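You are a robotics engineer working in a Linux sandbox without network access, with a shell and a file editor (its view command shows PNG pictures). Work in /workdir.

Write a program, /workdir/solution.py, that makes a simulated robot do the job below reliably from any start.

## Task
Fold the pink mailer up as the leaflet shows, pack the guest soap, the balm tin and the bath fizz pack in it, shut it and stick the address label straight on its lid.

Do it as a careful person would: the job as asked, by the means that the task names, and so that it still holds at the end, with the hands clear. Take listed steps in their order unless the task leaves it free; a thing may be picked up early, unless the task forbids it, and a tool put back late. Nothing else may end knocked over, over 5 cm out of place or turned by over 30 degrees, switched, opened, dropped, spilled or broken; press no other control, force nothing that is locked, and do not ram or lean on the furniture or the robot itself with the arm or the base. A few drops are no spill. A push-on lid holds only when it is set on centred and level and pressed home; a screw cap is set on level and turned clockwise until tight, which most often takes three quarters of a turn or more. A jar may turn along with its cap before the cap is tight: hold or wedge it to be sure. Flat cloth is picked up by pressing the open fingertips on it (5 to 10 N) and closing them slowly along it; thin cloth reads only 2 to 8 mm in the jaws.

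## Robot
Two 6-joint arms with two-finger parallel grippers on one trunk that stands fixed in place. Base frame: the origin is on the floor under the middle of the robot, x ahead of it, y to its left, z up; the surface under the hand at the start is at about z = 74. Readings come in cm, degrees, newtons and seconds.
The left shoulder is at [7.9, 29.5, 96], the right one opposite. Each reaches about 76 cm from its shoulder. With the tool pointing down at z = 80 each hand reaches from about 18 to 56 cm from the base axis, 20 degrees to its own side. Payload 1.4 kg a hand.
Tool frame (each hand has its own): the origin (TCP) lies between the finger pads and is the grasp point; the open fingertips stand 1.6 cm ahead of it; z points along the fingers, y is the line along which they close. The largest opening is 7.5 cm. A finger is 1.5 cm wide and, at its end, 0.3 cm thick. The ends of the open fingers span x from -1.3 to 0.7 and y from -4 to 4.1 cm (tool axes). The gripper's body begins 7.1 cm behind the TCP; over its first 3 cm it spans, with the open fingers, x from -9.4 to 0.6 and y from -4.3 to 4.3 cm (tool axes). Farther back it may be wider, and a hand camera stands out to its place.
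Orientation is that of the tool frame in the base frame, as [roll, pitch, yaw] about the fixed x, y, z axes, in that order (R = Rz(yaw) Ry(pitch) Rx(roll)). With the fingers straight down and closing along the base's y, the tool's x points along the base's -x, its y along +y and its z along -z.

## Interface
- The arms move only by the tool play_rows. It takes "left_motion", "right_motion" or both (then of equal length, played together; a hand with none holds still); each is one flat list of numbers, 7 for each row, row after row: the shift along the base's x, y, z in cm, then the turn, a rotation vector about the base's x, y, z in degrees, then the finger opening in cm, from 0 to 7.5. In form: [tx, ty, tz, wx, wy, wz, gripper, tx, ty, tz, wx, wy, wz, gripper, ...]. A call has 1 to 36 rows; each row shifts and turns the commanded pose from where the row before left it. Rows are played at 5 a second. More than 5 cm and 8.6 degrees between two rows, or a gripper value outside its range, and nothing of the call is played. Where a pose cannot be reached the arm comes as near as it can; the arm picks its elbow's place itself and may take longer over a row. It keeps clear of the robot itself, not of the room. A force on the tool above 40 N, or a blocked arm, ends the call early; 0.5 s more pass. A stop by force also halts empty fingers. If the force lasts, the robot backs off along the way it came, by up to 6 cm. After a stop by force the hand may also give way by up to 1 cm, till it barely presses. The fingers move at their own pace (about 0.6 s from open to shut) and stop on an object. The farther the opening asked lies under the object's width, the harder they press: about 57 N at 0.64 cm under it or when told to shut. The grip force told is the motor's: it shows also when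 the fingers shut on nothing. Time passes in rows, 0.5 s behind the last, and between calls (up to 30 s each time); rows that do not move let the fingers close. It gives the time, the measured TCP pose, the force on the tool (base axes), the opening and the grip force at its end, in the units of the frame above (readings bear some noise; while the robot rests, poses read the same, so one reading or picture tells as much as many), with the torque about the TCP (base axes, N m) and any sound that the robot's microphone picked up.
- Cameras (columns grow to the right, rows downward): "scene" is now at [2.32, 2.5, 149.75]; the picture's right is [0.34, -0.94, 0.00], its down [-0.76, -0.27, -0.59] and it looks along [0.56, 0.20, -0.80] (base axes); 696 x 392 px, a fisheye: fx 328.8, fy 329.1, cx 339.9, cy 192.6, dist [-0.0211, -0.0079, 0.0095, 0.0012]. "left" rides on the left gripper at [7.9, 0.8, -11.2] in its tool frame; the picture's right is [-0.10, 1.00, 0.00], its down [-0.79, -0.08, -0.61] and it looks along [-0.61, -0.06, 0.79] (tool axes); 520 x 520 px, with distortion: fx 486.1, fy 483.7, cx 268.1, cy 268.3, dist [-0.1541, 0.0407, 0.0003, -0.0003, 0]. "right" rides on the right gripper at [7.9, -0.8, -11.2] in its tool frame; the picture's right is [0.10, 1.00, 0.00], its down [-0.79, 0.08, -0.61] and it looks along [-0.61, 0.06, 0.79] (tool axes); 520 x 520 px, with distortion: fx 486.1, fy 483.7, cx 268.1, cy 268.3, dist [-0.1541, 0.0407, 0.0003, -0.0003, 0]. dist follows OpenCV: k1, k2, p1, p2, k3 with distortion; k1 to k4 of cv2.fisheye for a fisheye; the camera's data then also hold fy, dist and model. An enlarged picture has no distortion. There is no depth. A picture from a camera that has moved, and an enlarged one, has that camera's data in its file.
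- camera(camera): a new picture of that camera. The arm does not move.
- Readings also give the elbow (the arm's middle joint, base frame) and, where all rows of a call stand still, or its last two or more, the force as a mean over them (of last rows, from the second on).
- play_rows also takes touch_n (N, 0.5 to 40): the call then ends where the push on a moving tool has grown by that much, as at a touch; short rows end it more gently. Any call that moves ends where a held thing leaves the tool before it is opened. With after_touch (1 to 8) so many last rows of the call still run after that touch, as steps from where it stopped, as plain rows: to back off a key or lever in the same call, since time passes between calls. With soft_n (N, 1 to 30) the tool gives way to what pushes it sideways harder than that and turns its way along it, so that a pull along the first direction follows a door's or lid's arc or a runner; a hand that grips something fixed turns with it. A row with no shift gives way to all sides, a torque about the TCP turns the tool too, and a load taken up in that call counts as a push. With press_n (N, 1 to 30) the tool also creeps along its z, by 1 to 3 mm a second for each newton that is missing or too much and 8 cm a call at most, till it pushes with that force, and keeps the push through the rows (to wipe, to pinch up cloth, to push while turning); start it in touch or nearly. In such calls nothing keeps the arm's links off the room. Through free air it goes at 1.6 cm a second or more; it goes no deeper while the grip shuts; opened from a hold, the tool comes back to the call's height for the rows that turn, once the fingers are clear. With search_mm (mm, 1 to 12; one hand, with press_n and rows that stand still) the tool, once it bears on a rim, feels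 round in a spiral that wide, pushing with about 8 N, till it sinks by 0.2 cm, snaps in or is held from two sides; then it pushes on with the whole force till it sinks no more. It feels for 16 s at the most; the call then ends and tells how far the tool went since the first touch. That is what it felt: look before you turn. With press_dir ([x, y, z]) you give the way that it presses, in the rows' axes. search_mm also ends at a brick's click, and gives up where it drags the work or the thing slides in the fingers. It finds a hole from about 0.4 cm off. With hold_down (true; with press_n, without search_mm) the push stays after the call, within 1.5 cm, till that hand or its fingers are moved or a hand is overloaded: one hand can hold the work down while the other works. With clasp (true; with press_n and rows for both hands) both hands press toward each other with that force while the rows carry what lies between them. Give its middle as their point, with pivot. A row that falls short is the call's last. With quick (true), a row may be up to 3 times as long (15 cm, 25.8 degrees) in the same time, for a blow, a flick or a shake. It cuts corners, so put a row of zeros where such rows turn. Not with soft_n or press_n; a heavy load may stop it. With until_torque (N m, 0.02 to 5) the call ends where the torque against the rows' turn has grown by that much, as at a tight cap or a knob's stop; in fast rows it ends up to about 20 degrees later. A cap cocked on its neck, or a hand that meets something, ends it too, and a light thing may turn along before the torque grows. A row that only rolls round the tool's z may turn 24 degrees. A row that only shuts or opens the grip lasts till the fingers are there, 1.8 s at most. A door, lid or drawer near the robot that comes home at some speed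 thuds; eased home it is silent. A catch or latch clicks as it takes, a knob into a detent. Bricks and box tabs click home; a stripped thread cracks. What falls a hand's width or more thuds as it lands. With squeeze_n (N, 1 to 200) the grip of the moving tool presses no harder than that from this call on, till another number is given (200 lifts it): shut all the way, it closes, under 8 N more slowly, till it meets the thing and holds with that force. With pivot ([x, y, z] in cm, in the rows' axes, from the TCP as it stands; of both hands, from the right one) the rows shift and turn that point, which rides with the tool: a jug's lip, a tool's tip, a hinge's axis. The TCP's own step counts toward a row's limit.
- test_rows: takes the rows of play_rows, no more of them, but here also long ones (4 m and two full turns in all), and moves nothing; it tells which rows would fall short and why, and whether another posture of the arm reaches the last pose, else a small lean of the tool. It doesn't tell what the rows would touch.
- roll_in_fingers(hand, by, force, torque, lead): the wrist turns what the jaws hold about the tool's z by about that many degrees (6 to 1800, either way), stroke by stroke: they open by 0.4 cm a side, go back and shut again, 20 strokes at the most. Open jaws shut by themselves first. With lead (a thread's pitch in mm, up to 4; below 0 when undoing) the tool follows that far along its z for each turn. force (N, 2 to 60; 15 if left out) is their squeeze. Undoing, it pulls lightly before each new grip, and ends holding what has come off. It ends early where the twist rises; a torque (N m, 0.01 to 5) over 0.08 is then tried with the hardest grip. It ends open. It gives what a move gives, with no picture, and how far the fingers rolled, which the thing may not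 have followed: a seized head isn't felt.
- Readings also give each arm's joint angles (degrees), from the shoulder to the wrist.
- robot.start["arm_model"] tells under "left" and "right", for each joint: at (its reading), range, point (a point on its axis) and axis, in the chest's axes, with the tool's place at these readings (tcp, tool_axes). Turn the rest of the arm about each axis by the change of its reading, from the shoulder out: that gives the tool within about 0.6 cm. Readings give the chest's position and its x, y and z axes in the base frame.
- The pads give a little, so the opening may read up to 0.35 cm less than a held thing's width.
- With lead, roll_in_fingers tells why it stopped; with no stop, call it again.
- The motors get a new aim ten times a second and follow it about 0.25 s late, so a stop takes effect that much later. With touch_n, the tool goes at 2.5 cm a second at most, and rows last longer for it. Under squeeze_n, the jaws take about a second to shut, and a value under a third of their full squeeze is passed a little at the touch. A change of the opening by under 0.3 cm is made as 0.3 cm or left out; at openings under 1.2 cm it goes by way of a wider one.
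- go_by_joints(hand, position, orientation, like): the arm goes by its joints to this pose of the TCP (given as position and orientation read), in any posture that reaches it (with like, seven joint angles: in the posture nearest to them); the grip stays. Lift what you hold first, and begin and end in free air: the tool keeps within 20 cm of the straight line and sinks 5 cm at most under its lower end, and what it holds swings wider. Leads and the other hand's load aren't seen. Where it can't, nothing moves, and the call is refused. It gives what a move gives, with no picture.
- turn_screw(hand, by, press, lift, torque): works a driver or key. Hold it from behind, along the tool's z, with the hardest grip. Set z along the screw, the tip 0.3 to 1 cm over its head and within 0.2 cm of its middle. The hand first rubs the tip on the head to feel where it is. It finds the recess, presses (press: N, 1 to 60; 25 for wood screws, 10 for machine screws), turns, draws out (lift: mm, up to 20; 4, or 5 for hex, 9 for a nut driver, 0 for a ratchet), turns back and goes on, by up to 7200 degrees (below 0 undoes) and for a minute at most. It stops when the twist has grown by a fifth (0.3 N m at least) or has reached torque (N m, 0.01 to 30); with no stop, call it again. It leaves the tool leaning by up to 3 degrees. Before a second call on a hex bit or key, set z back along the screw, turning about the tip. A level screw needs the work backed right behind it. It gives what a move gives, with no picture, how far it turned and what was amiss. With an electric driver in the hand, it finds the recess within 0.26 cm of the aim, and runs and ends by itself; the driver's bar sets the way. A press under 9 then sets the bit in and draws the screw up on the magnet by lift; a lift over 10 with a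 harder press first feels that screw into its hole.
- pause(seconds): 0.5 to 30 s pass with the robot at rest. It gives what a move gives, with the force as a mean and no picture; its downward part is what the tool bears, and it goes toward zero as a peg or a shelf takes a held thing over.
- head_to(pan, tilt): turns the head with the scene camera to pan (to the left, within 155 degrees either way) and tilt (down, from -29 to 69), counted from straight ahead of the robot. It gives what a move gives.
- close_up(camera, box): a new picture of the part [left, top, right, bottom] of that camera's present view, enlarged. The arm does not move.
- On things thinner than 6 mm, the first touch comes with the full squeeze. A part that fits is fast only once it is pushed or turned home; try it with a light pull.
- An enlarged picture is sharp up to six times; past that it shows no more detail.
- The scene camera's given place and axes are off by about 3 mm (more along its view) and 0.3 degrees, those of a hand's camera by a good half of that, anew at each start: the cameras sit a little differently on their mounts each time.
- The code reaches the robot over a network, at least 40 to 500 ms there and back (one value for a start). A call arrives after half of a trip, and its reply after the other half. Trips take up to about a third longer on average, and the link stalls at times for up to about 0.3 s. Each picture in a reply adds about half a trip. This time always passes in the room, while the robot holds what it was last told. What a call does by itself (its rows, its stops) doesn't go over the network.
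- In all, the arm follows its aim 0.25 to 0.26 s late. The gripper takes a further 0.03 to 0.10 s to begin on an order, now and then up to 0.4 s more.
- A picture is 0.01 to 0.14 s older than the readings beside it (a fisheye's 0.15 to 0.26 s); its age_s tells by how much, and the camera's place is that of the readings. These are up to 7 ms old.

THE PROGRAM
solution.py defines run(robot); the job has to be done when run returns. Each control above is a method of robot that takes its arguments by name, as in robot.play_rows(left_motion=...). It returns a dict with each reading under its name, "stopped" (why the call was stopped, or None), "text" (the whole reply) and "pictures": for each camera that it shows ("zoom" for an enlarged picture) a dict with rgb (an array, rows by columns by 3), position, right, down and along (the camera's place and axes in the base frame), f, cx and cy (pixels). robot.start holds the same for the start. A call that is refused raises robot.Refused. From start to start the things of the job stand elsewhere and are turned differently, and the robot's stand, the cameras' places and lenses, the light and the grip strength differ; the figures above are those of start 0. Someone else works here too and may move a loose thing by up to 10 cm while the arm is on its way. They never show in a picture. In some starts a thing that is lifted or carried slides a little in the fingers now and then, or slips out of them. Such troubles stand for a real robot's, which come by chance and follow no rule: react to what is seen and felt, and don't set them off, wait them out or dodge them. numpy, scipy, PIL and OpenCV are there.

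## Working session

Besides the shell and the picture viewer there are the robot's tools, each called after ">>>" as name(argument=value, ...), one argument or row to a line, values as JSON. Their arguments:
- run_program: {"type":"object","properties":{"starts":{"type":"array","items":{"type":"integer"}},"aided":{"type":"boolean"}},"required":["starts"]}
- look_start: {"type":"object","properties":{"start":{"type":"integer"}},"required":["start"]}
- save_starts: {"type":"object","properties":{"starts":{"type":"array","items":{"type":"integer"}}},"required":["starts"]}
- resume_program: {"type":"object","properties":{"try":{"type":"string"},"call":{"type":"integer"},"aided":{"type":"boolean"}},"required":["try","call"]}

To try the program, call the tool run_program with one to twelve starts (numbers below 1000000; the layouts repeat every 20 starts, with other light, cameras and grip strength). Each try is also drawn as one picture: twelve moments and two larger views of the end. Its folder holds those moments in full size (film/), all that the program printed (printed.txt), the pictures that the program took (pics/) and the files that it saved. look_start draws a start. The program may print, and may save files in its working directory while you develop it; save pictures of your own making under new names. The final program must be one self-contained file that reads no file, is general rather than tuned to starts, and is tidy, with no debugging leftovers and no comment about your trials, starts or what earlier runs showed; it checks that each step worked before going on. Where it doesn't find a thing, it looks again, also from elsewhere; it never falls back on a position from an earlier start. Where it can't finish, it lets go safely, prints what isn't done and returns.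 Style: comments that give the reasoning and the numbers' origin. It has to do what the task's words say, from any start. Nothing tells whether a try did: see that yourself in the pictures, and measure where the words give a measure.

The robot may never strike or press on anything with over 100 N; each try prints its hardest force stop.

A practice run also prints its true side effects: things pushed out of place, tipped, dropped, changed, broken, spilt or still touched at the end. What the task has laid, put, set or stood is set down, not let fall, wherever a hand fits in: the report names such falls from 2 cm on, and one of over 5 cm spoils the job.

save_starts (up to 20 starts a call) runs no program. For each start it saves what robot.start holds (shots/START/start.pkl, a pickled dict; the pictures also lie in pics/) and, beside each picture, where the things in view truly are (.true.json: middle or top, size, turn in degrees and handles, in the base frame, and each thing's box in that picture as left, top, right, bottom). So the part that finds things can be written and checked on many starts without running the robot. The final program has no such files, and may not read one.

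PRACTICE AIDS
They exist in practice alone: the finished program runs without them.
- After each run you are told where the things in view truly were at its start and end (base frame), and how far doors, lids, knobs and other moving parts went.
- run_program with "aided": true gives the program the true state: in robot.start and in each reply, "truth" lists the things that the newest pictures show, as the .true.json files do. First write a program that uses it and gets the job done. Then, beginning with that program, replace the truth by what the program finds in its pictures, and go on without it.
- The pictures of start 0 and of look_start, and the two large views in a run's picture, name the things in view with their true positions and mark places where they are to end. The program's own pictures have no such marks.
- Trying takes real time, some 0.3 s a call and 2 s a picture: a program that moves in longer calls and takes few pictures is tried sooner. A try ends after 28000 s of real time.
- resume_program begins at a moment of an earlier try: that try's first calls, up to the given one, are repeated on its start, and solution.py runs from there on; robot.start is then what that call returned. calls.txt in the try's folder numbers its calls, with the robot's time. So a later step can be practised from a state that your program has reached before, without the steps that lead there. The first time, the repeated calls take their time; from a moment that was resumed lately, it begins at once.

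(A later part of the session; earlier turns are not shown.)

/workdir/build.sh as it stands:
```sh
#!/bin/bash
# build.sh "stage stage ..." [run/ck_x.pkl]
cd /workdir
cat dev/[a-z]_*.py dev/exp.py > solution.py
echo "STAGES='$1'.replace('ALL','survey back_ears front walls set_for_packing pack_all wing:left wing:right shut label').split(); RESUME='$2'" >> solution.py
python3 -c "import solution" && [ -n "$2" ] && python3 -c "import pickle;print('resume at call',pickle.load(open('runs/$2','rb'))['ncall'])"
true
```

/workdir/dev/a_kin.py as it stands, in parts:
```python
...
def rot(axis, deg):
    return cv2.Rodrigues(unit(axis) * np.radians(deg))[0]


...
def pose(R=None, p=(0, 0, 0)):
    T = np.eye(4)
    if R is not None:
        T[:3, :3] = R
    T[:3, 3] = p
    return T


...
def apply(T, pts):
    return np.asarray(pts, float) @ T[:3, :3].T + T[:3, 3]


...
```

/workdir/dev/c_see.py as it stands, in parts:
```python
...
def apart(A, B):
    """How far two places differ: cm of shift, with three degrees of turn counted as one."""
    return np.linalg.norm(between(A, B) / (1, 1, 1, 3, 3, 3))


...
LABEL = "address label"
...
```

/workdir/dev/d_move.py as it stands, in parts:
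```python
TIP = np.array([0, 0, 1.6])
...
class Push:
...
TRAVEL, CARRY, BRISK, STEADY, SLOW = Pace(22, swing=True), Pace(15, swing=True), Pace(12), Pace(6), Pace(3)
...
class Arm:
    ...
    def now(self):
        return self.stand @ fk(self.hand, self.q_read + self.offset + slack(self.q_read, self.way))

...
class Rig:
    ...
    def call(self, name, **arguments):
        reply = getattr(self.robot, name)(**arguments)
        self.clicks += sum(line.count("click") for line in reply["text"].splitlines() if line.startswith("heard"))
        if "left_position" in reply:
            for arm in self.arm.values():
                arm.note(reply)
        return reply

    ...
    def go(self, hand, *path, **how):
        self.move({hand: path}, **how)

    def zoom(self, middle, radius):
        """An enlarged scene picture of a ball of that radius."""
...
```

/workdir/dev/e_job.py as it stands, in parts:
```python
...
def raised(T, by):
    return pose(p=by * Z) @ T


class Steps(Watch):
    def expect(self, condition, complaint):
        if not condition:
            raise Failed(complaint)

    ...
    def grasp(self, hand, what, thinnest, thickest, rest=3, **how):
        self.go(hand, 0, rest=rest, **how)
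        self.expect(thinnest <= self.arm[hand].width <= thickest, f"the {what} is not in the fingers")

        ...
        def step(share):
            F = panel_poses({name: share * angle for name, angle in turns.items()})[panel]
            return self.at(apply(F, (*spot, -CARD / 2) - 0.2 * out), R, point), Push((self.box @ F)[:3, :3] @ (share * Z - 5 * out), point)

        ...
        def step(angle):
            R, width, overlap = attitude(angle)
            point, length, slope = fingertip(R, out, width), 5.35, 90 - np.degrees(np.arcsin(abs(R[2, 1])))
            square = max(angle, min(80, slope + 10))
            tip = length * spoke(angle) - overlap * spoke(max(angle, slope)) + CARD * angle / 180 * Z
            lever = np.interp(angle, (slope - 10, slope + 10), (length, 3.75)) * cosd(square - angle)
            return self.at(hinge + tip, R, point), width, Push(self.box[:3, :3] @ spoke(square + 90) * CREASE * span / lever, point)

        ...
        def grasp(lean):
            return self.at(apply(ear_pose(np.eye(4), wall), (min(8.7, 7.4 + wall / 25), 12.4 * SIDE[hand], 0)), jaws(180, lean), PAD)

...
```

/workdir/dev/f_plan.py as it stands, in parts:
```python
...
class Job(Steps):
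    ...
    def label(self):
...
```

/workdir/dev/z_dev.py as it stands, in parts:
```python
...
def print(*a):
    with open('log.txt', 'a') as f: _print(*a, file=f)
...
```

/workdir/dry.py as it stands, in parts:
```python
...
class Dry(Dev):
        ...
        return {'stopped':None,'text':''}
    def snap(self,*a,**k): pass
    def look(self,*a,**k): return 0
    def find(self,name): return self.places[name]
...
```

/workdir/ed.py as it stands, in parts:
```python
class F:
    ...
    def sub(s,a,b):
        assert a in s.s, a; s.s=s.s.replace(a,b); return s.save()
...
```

```bash
cd /workdir && ./P 105_start17 300 323 | cut -c1-150; echo; ./P 105_start9 309 328 | cut -c1-150
```

```text
300 @ 344 box[-0.1 -0. 0.1] -0/0
301 l[3.4 9.4 3.5] e[-0.8 -0.1 -0.9] f[ 1.1 0.6 -11.3] w0.9/51 box[5.4 0.8 0.1] -0/0
302 @ 346 box[0.3 0.1 0.1] -1/0
303 r[ 7.4 -15.1 11.7] e[-0.1 -0. -0. ] f[ 0. -0.4 1.3] w4.0/0 box[0.3 0.1 0.1] -1/0
304 r[ 3.3 -8. 12.1] e[0.3 0.2 0.5] f[-1.7 2. 1.3] w3.0/1 box[0.5 0.1 0.2] 0/0 Rw=78
305 r[ 3.5 -7.8 12.3] e[ 0.5 -0.1 0.6] f[-2.8 2.7 2. ] w3.0/2 box[0.5 0.1 0.3] 0/1
306 r[ 3.7 -6.9 12.3] e[ 0.6 -0.2 0.7] f[-2.5 3. 1.7] w3.0/1 box[0.5 0.1 0.3] 0/1 Lid=-3 Rw=101
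307 r[ 3.7 -6.9 12.4] e[ 0.5 -0.2 0.7] f[-2.2 3. 1.5] w3.0/1 box[0.5 0.2 0.3] 0/1
308 r[ 1.7 -13. 11.8] e[0.2 0.1 0.1] f[-0.6 -0.8 0.8] w6.0/0 box[0.5 0.2 0.1] 0/0 Rw=56
309 @ 354 box[-0.1 -0. 0.1] -1/0
310 r[ 4. -9.7 11.9] e[ 0.2 -0. 0.2] f[-0.1 -0.1 0.2] w6.0/0
311 r[ 4.2 -9.2 12.1] e[ 0.9 -0.2 0.4] f[-0.7 0.9 -0.4] w5.0/0 box[-0.1 -0. 0.1] -1/0 Rw=58
312 r[ 4. -8.3 12. ] e[ 1.3 -0.7 0.4] f[-1.3 3.1 -0.7] w4.7/0 box[-0.1 -0. 0.3] -1/1 Lid=6 Rw=66
313 r[ 4.1 -8.3 12.1] e[ 1.5 -0.7 0.5] f[-1.1 3.5 -0.7] w4.7/0
314 r[ 4.2 -8.2 12.2] e[ 1.5 -0.6 0.5] f[-1.2 3.8 -0.8] w4.7/0
315 r[ 4.2 -8.2 12.2] e[ 1.5 -0.6 0.5] f[-1.1 4.1 -0.7] w4.7/0
316 r[ 4.4 -7.9 12.3] e[ 1.7 -0.3 0.7] f[-1.5 3.7 -0.9] w4.7/0 box[-0.1 -0. 0.3] -1/1 Rw=59
317 r[ 4.4 -7.9 12.5] e[ 1.8 -0.3 0.8] f[-1.6 3.6 -0.9] w4.7/0 box[-0.1 -0. 0.3] -1/1 Rw=57
318 r[ 4.4 -7.9 12.4] e[ 1.8 -0.3 0.8] f[-1.6 3.6 -1. ] w4.7/0
319 r[ 4.4 -7.9 12.5] e[ 1.8 -0.3 0.8] f[-1.6 3.6 -0.9] w4.7/0
320 r[ 5. -7.4 10.5] e[ 1.7 -3.9 -1.2] f[-0.3 8.7 -1.4] w2.7/0 box[0.1 0.1 0.4] 0/2
321 r[ 0.1 -11.9 11.6] e[ 0.1 -0. -0.1] f[ 0.1 -0.2 0.5] w7.5/0 box[-0.1 0.2 0.1] -1/0 B=91
   SEE 322 [0.3 0.1 0.6] right wing:56>68
322 @ 367 box[-0.1 -0. 0.1] -1/0
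323 r[ 1.4 -12.9 11.3] e[-0.1 0.2 -0.4] f[-0.2 -1.1 1.3] w5.9/0

309 l[ 2.9 13.5 3.6] e[-1.1 0.6 -0.8] f[ -0.7 0.2 -10.1] w0.9/58 box[4.3 5.1 0.1] 2/0
310 @ 355 box[-1. 0.5 0.1] 0/0
311 r[ 6.8 -15.2 11.4] e[-0.6 -0.2 -0.2] f[ 0.8 0.5 -0.3] w4.0/0 box[-1. 0.5 0.1] 0/0
312 r[ 2.9 -8. 12.2] e[-0. 0.2 0.5] f[ 0.6 2.2 -0.3] w3.1/1 box[-0.8 0.5 0.2] 1/0 Rw=78
313 r[ 3.1 -7.7 12.2] e[0.2 0. 0.6] f[ 0.4 3.2 -0.3] w3.1/1 box[-0.8 0.5 0.2] 1/0 Rw=83
314 r[ 3.3 -6.8 12.3] e[ 0.2 -0.1 0.6] f[ 0.4 3.4 -0.4] w3.1/2 box[-0.8 0.6 0.2] 1/1 Rw=106
315 r[ 3.3 -6.8 12.3] e[ 0.2 -0.1 0.6] f[ 0.5 3.3 -0.5] w3.1/2 box[-0.8 0.6 0.2] 1/1 Rw=108
316 r[ 1.4 -13. 12.1] e[0.1 0.1 0.4] f[-0.3 -0.4 -0.4] w6.0/0 box[-0.8 0.6 0.1] 1/0 Rw=60
317 @ 362 box[-1. 0.5 0.1] 0/0
318 r[ 3.8 -9.7 12. ] e[ 0.1 -0. 0.3] f[-0.2 -0. -0. ] w6.0/0
319 r[ 4. -9.2 12.2] e[ 0.9 -0.3 0.5] f[-0.8 1.1 -1.1] w5.0/0 box[-1. 0.5 0.1] 0/0 Rw=63
320 r[ 2.7 -7.9 12.1] e[ 0.1 -0.3 0.4] f[-0. 2.7 -1.1] w4.7/0 box[-1. 0.5 0.2] 0/0 Rw=98
321 r[ 2.6 -6. 12. ] e[-0.5 0.6 0.4] f[0.4 1.2 0.7] w3.9/0 box[-1. 0.5 0.2] 0/0 Lid=-4 Rw=128
322 r[ 3.8 -4.9 12.2] e[-0.3 0.6 0.5] f[ 0.3 1.5 -0.1] w2.8/0 box[-1. 0.5 0.2] 0/0 Rw=150
323 r[ 2.8 -3.6 11.2] e[-0.3 -0. -0.5] f[ 0.6 0.4 -0.2] w2.8/0 box[-1. 0.5 0.1] 0/0 Rw=144
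324 r[ -0.2 -12. 11.1] e[-0.1 -0.1 -0.6] f[0.1 0. 0.4] w7.5/0 box[-1. 0.5 0.1] 0/0 Rw=83
325 @ 370 box[-1. 0.5 0.1] 0/0
326 l[-1.3 8.6 8.7] e[ 0.3 -0.3 0.4] f[-0.7 0.5 0.6] w4.0/0 box[-1. 0.5 0.1] 0/0 Li=96
327 l[-22.2 43.1 22.7] e[ 0. -0.1 0.3] f[-0.2 0.1 -0.7] w4.0/0 r[-21.4 -45.5 22.4] e[ 0. 0.1 -0. ] f[-0.1 -0.5 0.8] w7.5/0 box[-1. 0.5 0.1] 0/0
328 @ 374 box[-1.1 0.4 0.1] 0/0
```

```bash
cd /workdir && ./P 105_start9 233 278 | cut -c1-190
```

```text
233 @ 272 box[-0.9 0.5 0.1] 1/0
235 l[14. 24.2 4.8] e[-0.2 -0. -0.5] f[-0.5 0.3 1.2] w7.5/0 box[-0.9 0.5 0.1] 1/0
   confirm 236 soap [ 0.3 -0.4 -0.1  5. ]
237 l[14.5 24. 4.2] e[ 0. 0.2 -0.2] f[ 0.7 -0.6 -1.4] w7.5/0
238 l[14.4 23.9 1.6] e[ 0. 0.1 -0.1] f[ 0.8 -0.6 -1.5] w7.5/0
239 l[14.4 23.9 1.5] e[ 0. 0.1 -0.1] f[ 0.5 -0.4 -1. ] w6.2/9
240 l[14.7 23.9 5.8] e[0.3 0.1 0.1] f[-0.3 -0.2 -0.5] w6.2/9 box[-0.9 0.5 0.1] 1/0 soap[14.9 23.7 6.2]/1
241 l[ 2.1 -1.7 7.6] e[-0.4 0.5 -0.6] f[-1.7 0.4 3.8] w6.2/9 box[-0.9 0.5 0.1] 1/0 soap[ 2.2 -1.8 8. ]/2
242 @ 282 box[-0.9 0.5 0.1] 0/0 soap[ 2.2 -1.8 8. ]/1
   confirm 243 soap [ 0.1 -0.  -0.   0. ]
244 l[ 2.1 -1.9 1. ] e[-0.2 0.3 -0.1] f[-0.3 -0.1 0.2] w6.2/10 box[-0.9 0.5 0.1] 0/0 soap[ 2.2 -2.1 1.4]/1
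245 l[ 2.3 -2. 8.9] e[ 0.2 -0.1 -0.1] f[-0.6 0.3 0.4] w6.7/0 box[-0.9 0.5 0.1] 0/0 soap[ 2.2 -2. 1.4]/0
246 l[-16. 48.8 22.6] e[0.2 0.3 0.2] f[-0.5 -0.6 -3. ] w6.7/0 box[-0.9 0.5 0.1] 0/0 soap[ 2.2 -2. 1.4]/0
247 @ 288 box[-0.9 0.5 0.1] 0/0 soap[ 2.2 -2. 1.4]/0
250 l[ 1.1 32.3 4.6] e[-0.3 -0.1 -0.6] f[-0.3 0.3 0.7] w7.2/0 box[-0.9 0.5 0.1] 0/0 soap[ 2.2 -2. 1.4]/0
   confirm 251 fizz [ 0.1  0.3 -0.   0. ]
252 l[ 1.4 32.5 4. ] e[-0.2 -0.2 -0.3] f[ 0.4 1.1 -2.2] w7.2/0 box[-0.9 0.5 0.1] 0/0 soap[ 2.2 -2. 1.4]/0
253 l[ 1.5 32.5 1.5] e[-0.1 -0.1 -0.1] f[ 0.5 0.8 -2. ] w7.2/0 box[-0.9 0.5 0.1] 0/0 soap[ 2.2 -2. 1.4]/0
254 l[ 1.4 32.5 1.4] e[-0.1 -0.1 -0.2] f[ 0.5 0.9 -2.1] w3.7/14
255 l[ 1.8 32.4 5.9] e[ 0.3 -0.3 0.3] f[ 0. 1. -2.2] w3.7/15 box[-0.9 0.5 0.1] 0/0 soap[ 2.2 -2. 1.4]/0 fizz[ 2. 32.3 6.6]/2
256 l[-0.1 3.7 7.8] e[-0.2 0.1 -0.3] f[-0. -0.2 1. ] w3.7/15 box[-0.9 0.5 0.1] 0/0 soap[ 2.2 -2. 1.4]/0 fizz[0.4 3.6 8.4]/0
257 @ 298 box[-0.9 0.4 0.1] 1/0 soap[ 2.2 -2. 1.4]/0 fizz[0.4 3.6 8.4]/0
   confirm 258 fizz [ 0.1  0.  -0.   0. ]
259 l[-0.6 4. 0.8] e[-0.4 0.4 -0.1] f[ 0.2 -0.5 -0.1] w3.7/14 box[-0.9 0.4 0.1] 1/0 soap[ 2.2 -2. 1.4]/0 fizz[-0. 3.9 1.5]/0
260 l[-0.3 3.7 9.2] e[ 0.3 -0.2 0.4] f[ 0. 0. -0.7] w4.3/0 box[-1. 0.5 0.1] 0/0 soap[ 2.3 -2.1 1.4]/0 fizz[-0.1 3.8 1.5]/0
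261 l[-16.8 48.6 22.4] e[0.5 0.6 0. ] f[-0.6 -0.9 0. ] w4.3/0 box[-1. 0.5 0.1] 0/0 soap[ 2.3 -2.1 1.4]/0 fizz[-0.1 3.8 1.5]/0
262 @ 304 box[-0.9 0.4 0.1] 0/0 soap[ 2.3 -2.1 1.4]/0 fizz[-0.1 3.8 1.5]/0
265 l[ 8. 27.6 4.9] e[ 0. -0.4 -0.2] f[ 0.8 0.7 -1.2] w7.5/0 box[-0.9 0.4 0.1] 0/0 soap[ 2.3 -2.1 1.4]/0 fizz[-0.1 3.8 1.5]/0
   confirm 266 tin [ 0.4  0.2 -0.3  0. ]
267 l[ 8.5 27.8 3.9] e[ 0.1 -0.3 -0.1] f[ 0.2 0.6 -0.3] w7.5/0
268 l[ 8.4 28.1 1.4] e[ 0. -0.2 0.1] f[ 0.4 0.3 -0.8] w7.5/0
269 l[ 8.6 28.2 1.3] e[ 0.3 -0.1 0. ] f[-0.5 0.2 0.6] w4.6/8
270 l[ 9. 28.1 5.4] e[ 0.6 -0. 0.1] f[-1.2 0. 1.1] w4.6/8 box[-0.9 0.4 0.1] 0/0 soap[ 2.3 -2.1 1.4]/0 fizz[-0.1 3.8 1.5]/0 tin[ 8. 28.3 6. ]/1
271 l[-1.7 -2.1 8.1] e[-0.2 0.1 -0. ] f[ 1. -0.6 -1.4] w4.6/8 box[-0.9 0.4 0.1] 0/0 soap[ 2.3 -2.1 1.4]/0 fizz[-0.1 3.8 1.5]/0 tin[-2.7 -2.1 8.6]/2
272 @ 314 box[-1. 0.4 0.1] 0/0 soap[ 2.3 -2.1 1.4]/0 fizz[-0.1 3.8 1.5]/0 tin[-2.7 -2.2 8.6]/2
   confirm 273 tin [ 0.4 -0.1 -0.   0. ]
274 l[-2. -1.8 0.8] e[-0.4 0.3 -0.3] f[ 0.3 -0. -0.4] w4.6/8 box[-1. 0.4 0.1] 0/0 soap[ 2.3 -2.1 1.4]/0 fizz[-0.1 3.8 1.5]/0 tin[-2.9 -1.9 1.4]/1
275 l[-2. -1.8 8.8] e[-0. 0. -0.1] f[-0.3 0.3 0.9] w5.2/0 box[-1. 0.4 0.1] 0/0 soap[ 2.3 -2.1 1.4]/0 fizz[-0.1 3.8 1.5]/0 tin[-2.9 -1.9 1.3]/0
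276 l[-17.3 47.6 22.8] e[-0. -0.4 0.4] f[-0.6 0.8 -1. ] w5.2/0 box[-1. 0.4 0.1] 0/0 soap[ 2.3 -2.1 1.4]/0 fizz[-0.1 3.8 1.5]/0 tin[-2.9 -1.9 1.3]/0
277 @ 320 box[-1. 0.3 0.1] 0/0 soap[ 2.3 -2.1 1.4]/0 fizz[-0.1 3.8 1.5]/0 tin[-2.9 -1.9 1.3]/0
```

```bash
cd /workdir && cat > /tmp/moved.py <<'E'
import json,glob,sys,numpy as np
for d in sorted(glob.glob(f'/workdir/runs/{sys.argv[1]}*')):
    last={}; out=[]
    for n,p,t in map(json.loads,open(d+'/truths.jsonl')):
        for x in t or []:
            k=x['name']
            if 'centre' not in x or k.startswith('pink'): continue
            c=np.array(x['centre'])
            if k in last and np.linalg.norm(c-last[k][1])>1 and abs(c[2]-last[k][1][2])<.3: out.append(f'{k} {last[k][0]}->{n} {(c-last[k][1]).round(1)}')
            last[k]=(n,c)
    print(d.split('/')[-1],[o for o in out])
E
python3 /tmp/moved.py 105 | cut -c1-700; grep -B4 -A8 "tin is not where" runs/105_start17/log.txt | cut -c1-110
```

```text
105_start0 ['guest soap 240->244 [ 1.3 -0.7  0. ]', 'guest soap 296->298 [1.4 0.8 0. ]', 'balm tin 296->298 [1.4 0.9 0.1]', 'bath fizz pack 296->298 [2.2 0.9 0. ]', 'guest soap 322->324 [3.9 6.8 0. ]', 'balm tin 322->324 [ 3.9  6.9 -0.1]', 'bath fizz pack 322->324 [4.  6.9 0. ]', 'guest soap 344->349 [3.6 1.7 0. ]', 'balm tin 344->349 [3.8 1.5 0. ]', 'bath fizz pack 344->349 [2.7 1.7 0. ]', 'bath fizz pack 354->359 [-1.  -0.4  0. ]']
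105_start1 ['guest soap 316->318 [ 1.3 -4.1  0. ]', 'balm tin 316->318 [ 1.2 -4.7  0. ]', 'bath fizz pack 316->318 [ 0.5 -4.4  0. ]', 'guest soap 342->344 [3.9 6.7 0. ]', 'balm tin 342->344 [3.9 6.8 0. ]', 'bath fizz pack 342->344 [4.  6.8 0. ]', 'guest soap 364->372 [1.2 0.  0. ]', 'balm tin 364->372 [ 2.2 -0.4  0.2]', 'bath fizz pack 364->372 [ 1.2 -0.1  0. ]']
105_start15 ['guest soap 308->310 [5.7 0.5 0. ]', 'balm tin 308->310 [5.7 0.2 0. ]', 'bath fizz pack 308->310 [5.4 0.4 0. ]']
105_start17 ['guest soap 300->302 [5.5 0.7 0. ]', 'balm tin 300->302 [5.5 0.7 0. ]', 'bath fizz pack 300->302 [5.4 0.6 0. ]']
105_start3 ['guest soap 336->338 [4.4 2.1 0. ]', 'balm tin 336->338 [4.3 2.1 0.1]', 'bath fizz pack 336->338 [4.4 2.1 0. ]']
105_start5 ['guest soap 352->354 [5.2 4.  0. ]', 'balm tin 352->354 [5.2 3.9 0. ]', 'bath fizz pack 352->354 [5.1 3.9 0. ]', 'guest soap 374->380 [1.5 0.  0. ]', 'balm tin 374->380 [1.2 0.  0. ]', 'bath fizz pack 374->380 [ 1.4 -0.1  0. ]']
105_start8 ['guest soap 323->325 [6.1 7.  0. ]', 'balm tin 323->325 [6.1 7.  0. ]', 'bath fizz pack 323->325 [6. 7. 0.]']
105_start9 ['guest soap 308->310 [5.3 4.5 0. ]', 'balm tin 308->310 [5.3 4.4 0. ]', 'bath fizz pack 308->310 [5.1 4.5 0. ]']
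246 l[-0.2 3.5 8.8] e[ 0. -0.2 0.1] r[0 0 0] f[ 0.3 0.1 -0.6] w4.3/0 box[-0.1 -0. 0.1] 0/0 B=89 F=89 LBe=90 LF
247 l[-17.5 45.7 22.5] e[-0.2 -0.1 0.1] r[0 0 0] f[ 0.2 -0.2 1.3] w4.3/0 box[-0.1 -0. 0.1] 0/0 B~89 F~89 LBe~9
248 @ 288 box[ 0. -0.1 0.1] -0/0 B~89 F~89 LBe~90 LFe=90 Li~97 Lo~90 Lt=82 RBe~90 RFe~90 Ri~96 Ro~90 Rt=83 soa
251 l[ 2.9 30.2 4.6] e[-0.4 -0.3 -0.5] r[0 1 0] f[-1.8 1.1 4.2] w7.5/0 box[ 0. -0.1 0.1] -0/0 B=89 F~89 LBe=90
pack the balm tin: the balm tin is not where it was
253 l[ 2.9 30.1 10.8] e[ 0.1 -0.2 0.2] r[0 0 0] f[ 0.2 0.6 -0.6] w7.5/0 box[ 0. -0.1 0.1] -0/0 B~89 F~89 LBe=9
254 l[-17.1 45.8 22.5] e[-0.2 -0.1 0.2] r[1 0 0] f[ 0.2 -0.3 1. ] w7.5/0 box[ 0. -0.1 0.1] -0/0 B~89 F~89 LBe~
255 @ 296 box[ 0. -0. 0.1] -1/0 B~89 F~89 LBe~90 LFe=90 Li~97 Lo~90 Lt=82 RBe~90 RFe~90 Ri~96 Ro~90 Rt=83 soap
257 l[ 3.1 30.3 4.7] e[-0.4 -0.3 -0.5] r[ 0 1 -1] f[-1.3 0.9 3.2] w7.5/0 box[ 0. -0. 0.1] -1/0 B=89 F~89 LBe=9
   confirm 258 tin [ 0.4  0.1 -0.3  0. ]
259 l[ 3.7 30.4 3.6] e[-0.2 -0.3 -0.4] r[ 0 0 -1] f[-1.6 1. 3.3] w7.5/0
260 l[ 3.7 30.6 1.3] e[-0.2 -0.3 -0.1] r[0 0 0] f[-0.1 1.1 0.4] w7.5/0
261 l[ 3.9 30.9 1.3] e[ 0. -0.1 -0.1] r[ 0 0 -1] f[-1.3 0.4 2. ] w4.6/13
```

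```bash
cd /workdir && cp -r dev dev_bak_105 && cat > /tmp/e1.py <<'E'
from ed import F
e=F('e_')
e.sub('''BERTHS = {"guest soap": (2.9, -2.2, 0.9, 42), "bath fizz pack": (0.3, 3.6, 0.7, 34), "balm tin": (-2.0, -2.2, 0, 28)}''',
'''BERTHS = {"guest soap": (2.6, -2.2, 0.9, 44), "bath fizz pack": (0.5, 3.6, 0.7, 34), "balm tin": (-1.7, -2.2, 0, 28)}''')
e.sub('''        self.grasp(hand, "side wall", 0.5, 1.3, squeeze_n=200, rest=6)
        middle''','''        for force in (18, 13, 8, 3):
            if force == 18 or arm.width > 1.3:
                self.go(hand, step(8.5, 1, 0, 0, 0, -force), squeeze_n=200, rest=5)
        self.expect(0.5 < arm.width < 1.3, "the side wall does not close")
        middle''')
e.sub('''        self.expect(arm.now[2, 3] < T[2, 3] + 0.7, f"a finger came down on the {name}")''',
'''        self.expect(arm.now[2, 3] < T[2, 3] + 1.1, f"a finger came down on the {name}")''')
e.sub('''        self.go("left", STEADY, raised(T, 6), raised(T, 1), SLOW, (T, Push(-Z)), rest=2)
''','''        snug = pose(p=1.5 * self.box[:3, 0]) @ T
        self.go("left", STEADY, raised(T, 6), raised(T, 0.8), SLOW, raised(snug, 0.6), (snug, Push(-Z)), rest=2)
        self.expect(arm.now[2, 3] < T[2, 3] + 1, f"the {name} has landed on something")
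''')
e.sub('''        def step(finger, angle, turn, width, share, radius, bend=0):''','''        def step(finger, angle, turn, width, share, radius, bend=0, veer=0):''')
e.sub('''Push(share * self.box[:3, :3] @ force, point)

        return step''','''Push(share * self.box[:3, :3] @ rot(axis, veer) @ force, point)

        return step''')
e.sub('''            turn, width, share, bend = (np.interp(angle, (60, 80, 100, 120, 160), marks) for marks in
                                        ((6, 0, 0, 0, 0), (5, 4.9, 4.5, 3.6, 2), (0.1, 0.3, 0.6, 1, 1), (0, 0.4, 0.4, -0.2, 0)))
            return step(-X, angle, turn, width, share, 2.9, bend)
''','''            turn, width, share, radius, bend = (np.interp(angle, (60, 80, 100, 120, 160), marks) for marks in (
                (6, 0, 0, 0, 0), (5.5, 5.4, 4.8, 3.6, 2), (0.35, 0.75, 0.8, 1, 1), (3.4, 3.4, 3.1, 2.9, 2.9), (0, 0.4, 0.4, -0.2, 0)))
            return step(-X, angle, turn, width, share, radius, bend, min(0, angle - 99))
''')
e.sub('''step(-X, 48, 12, 6, 0, 2.9))''','''step(-X, 48, 12, 6, 0, 3.4))''')
e.sub('''        self.expect(apart(label, self.find(LABEL)) < 1.5, "the label has been moved")
''','''        if not isinstance(self, Rehearsal): self.zoom(label[:3, 3], 12); self.call('camera', camera='right')  #dev
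''')
e.sub('''        self.expect(apply(right.now, TIP + right.push[3:])[2] < self.table + 16.2, "the tuck has not bent")
''','''        self.expect(self.angles["lid"] < 25 and apply(right.now, TIP + right.push[3:])[2] < self.table + 16.2, "the tuck has not bent")
''')
E
PYTHONPATH=. python3 /tmp/e1.py && cat ed.py && time ./D ALL 0 2 4 7 10 12 13 17
```

```text
class F:
    def __init__(s,p): s.p=p if '/' in p or p.endswith('.py') else __import__('glob').glob(f'/workdir/dev/{p}*.py')[0]; s.s=open(s.p).read()
    def cut(s,a,b,new):
        i=s.s.index(a); k=s.s.index(b,i+1) if b else len(s.s); s.s=s.s[:i]+new+s.s[k:]; return s.save()
    def sub(s,a,b):
        assert a in s.s, a; s.s=s.s.replace(a,b); return s.save()
    def save(s): open(s.p,'w').write(s.s); return s
2: nominal back_ears 0.0 {feeder: 1.5} best back_ears 1.5 (((0, 14.5), (0, -14.5)), 115) {feeder: 1.5}roll the side walls: could not roll the right wallroll the side walls: could not roll the right wallroll the side walls: could not roll the right wall walls FAILED could not roll the side walls
0: nominal back_ears 0.5 {clutter: 1.4} best back_ears 1.0 (34.4, -7.5, -2, None) {} nominal back_ears 0.5 {clutter: 1.4} best back_ears 1.0 (34.4, -7.5, -2, None) {}roll the side walls: could not roll the right wallroll the side walls: could not roll the right wallroll the side walls: could not roll the right wall walls FAILED could not roll the side walls
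4: nominal back_ears 0.0 {feeder: 1.8, trunk: 2.1} nominal walls 0.5 {bath: 0.4, board: 0.5}roll the side walls: could not roll the right wall nominal walls 0.5 {bath: 0.4, board: 0.5}roll the side walls: could not roll the right wall nominal walls 0.5 {bath: 0.4, board: 0.5}roll the side walls: could not roll the right wall walls FAILED could not roll the side walls
10: nominal back_ears 0.0 {trunk: 1.1} nominal walls 0.5 {feeder: 1.7} best walls 1.2 (41.0, 4.0, 0, left) {}roll the side walls: could not roll the right wallroll the side walls: could not roll the right wallroll the side walls: could not roll the right wall walls FAILED could not roll the side walls
7: nominal back_ears 0.5 {bath: 2.7, board: 5.4} best back_ears 1.6 (32.0, -6.0, 0, None) {feeder: 0.1} nominal back_ears 0.0 {trunk: 4.5} nominal back_ears 0.5 {bath: 2.7, board: 5.4} nominal front 0.5 {bath: 2.7, board: 5.4} best front 2.1 (40.0, -4.0, -10, left) {bath: 0.1} nominal front 0.5 {bath: 2.7, board: 5.4} best front 3.1 (40.0, -4.0, -10, left) {bath: 0.1, board: 1.0} nominal front 0.5 {bath: 2.7, board: 5.4} best front 1.2 (39.99999999999999, -4.000000000000011, -10, left) {bath: 0.1} nominal front 0.5 {bath: 2.7, board: 5.4} best front 1.1 (39.99999999999999, -4.000000000000011, -10, right) {} nominal front 0.5 {bath: 2.7, board: 5.4} best front 1.2 (39.99999999999999, -4.000000000000011, -10, left) {bath: 0.1} nominal walls 0.5 {bath: 1.0, feeder: 0.1, board: 3.8, table: 1.3} nominal walls 0.5 {bath: 1.0, feeder: 0.1, board: 3.8} best walls 1.8 (43.0, 0.0, -10, right) {}roll the side walls: could not roll the left wallroll the side walls: could not roll the left wallroll the side walls: could not roll the left wall walls FAILED could not roll the side walls
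13:roll the side walls: could not roll the right wallroll the side walls: could not roll the right wallroll the side walls: could not roll the right wall walls FAILED could not roll the side walls
17: nominal back_ears 0.0 {clutter: 0.8}roll the side walls: could not roll the right wallroll the side walls: could not roll the right wallroll the side walls: could not roll the right wall walls FAILED could not roll the side walls
12: nominal back_ears 0.5 {feeder: 3.7} best back_ears 1.2 (32.0, 4.0, 0, None) {feeder: 0.1} nominal front 0.5 {feeder: 4.4} best front 1.8 (38.0, 8.0, 0, right) {} nominal front 0.5 {feeder: 4.4} best front 1.8 (38.0, 8.0, 0, right) {} nominal front 0.5 {feeder: 4.4} nominal front 0.5 {feeder: 4.4} nominal front 0.5 {feeder: 1.0} nominal walls 0.5 {feeder: 4.8} best walls 2.2 (41.0, 10.0, 0, left) {feeder: 0.0}roll the side walls: could not roll the right wall nominal walls 0.5 {feeder: 2.5, board: 0.2} best walls 1.4 (41.0, 4.0, 0, left) {board: 0.2}roll the side walls: could not roll the right wall nominal walls 0.5 {feeder: 2.5} best walls 1.2 (41.0, 4.0, 0, left) {}roll the side walls: could not roll the right wall walls FAILED could not roll the side walls
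real	2m46.638s
user	4m54.550s
sys	0m0.822s
```

```bash
cd /workdir && sed -i 's/    def snap(self,\*a,\*\*k): pass/    def snap(self,*a,**k): pass\n    def expect(self,*a): pass/' dry.py && sed -i "s/best|route|FAILED|Error|nominal|could not/best|route|FAILED|Error|could not/; s/s\/np.int64\/\/g;/s\/np.int64\/\/g; s\/([0-9]\\\\\\\\.[0-9])[0-9]+\/\\\\\\\\1\/g;/" D && cat D && time ./D ALL 0 2 4 7 10 12 13 17 | cut -c1-900
```

```text
#!/bin/bash
# D "stages" starts... : planner choices
cd /workdir; export OMP_NUM_THREADS=1; st="$1"; shift
echo "$@" | tr ' ' '\n' | xargs -P2 -I{} sh -c "python3 dry.py '$st' {} 2>&1 | grep -E 'best|route|FAILED|Error|could not' | tr -d \"\\n'\" | sed -E 's/np.int64//g; s/([0-9]\\.[0-9])[0-9]+/\\1/g; s/ +/ /g; s/^/{}:/; s/$/\n/'"
2: best back_ears 1.5 (((0, 14.5), (0, -14.5)), 115) {feeder: 1.5} best pack_all 1.2 (180, -6, 0) {} route left 14.0 -1.3 best wing:right 1.7 (48.0, 1.0, 0, None) {}
0: best back_ears 1.0 (34.4, -7.5, -2, None) {} best back_ears 1.0 (34.4, -7.5, -2, None) {} best pack_all 1.2 (0, 0, 0) {bath: 0.7} best wing:right 1.7 (48.0, 1.0, 0, None) {}
4: best wing:right 1.7 (48.0, 1.0, 0, None) {}
7: best back_ears 1.6 (32.0, -6.0, 0, None) {feeder: 0.1} best front 2.1 (40.0, -4.0, -10, left) {bath: 0.1} best front 3.1 (40.0, -4.0, -10, left) {bath: 0.1, board: 1.0} best front 1.2 (39.9, -4.0, -10, left) {bath: 0.1} best front 1.1 (39.9, -4.0, -10, right) {} best front 1.2 (39.9, -4.0, -10, left) {bath: 0.1} best walls 1.8 (43.0, 0.0, -10, right) {} best pack_all 1.0 (180, 0, 0) {bath: 0.7} best wing:right 1.7 (48.0, 1.0, 0, None) {}
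10: best walls 1.2 (41.0, 4.0, 0, left) {} best wing:right 1.7 (48.0, 1.0, 0, None) {}
13: best wing:right 1.7 (48.0, 1.0, 0, None) {}
17: best wing:right 1.7 (48.0, 1.0, 0, None) {}
12: best back_ears 1.2 (32.0, 4.0, 0, None) {feeder: 0.1} best front 1.8 (38.0, 8.0, 0, right) {} best front 1.8 (38.0, 8.0, 0, right) {} best walls 2.2 (41.0, 10.0, 0, left) {feeder: 0.0} route left 14.0 -0.4 best wing:right 1.7 (48.0, 1.0, 0, None) {}
real	3m26.985s
user	6m27.071s
sys	0m0.658s
```

```bash
cd /workdir && ./build.sh "calibrate x_v ALL"
```

```text
(no output)
```

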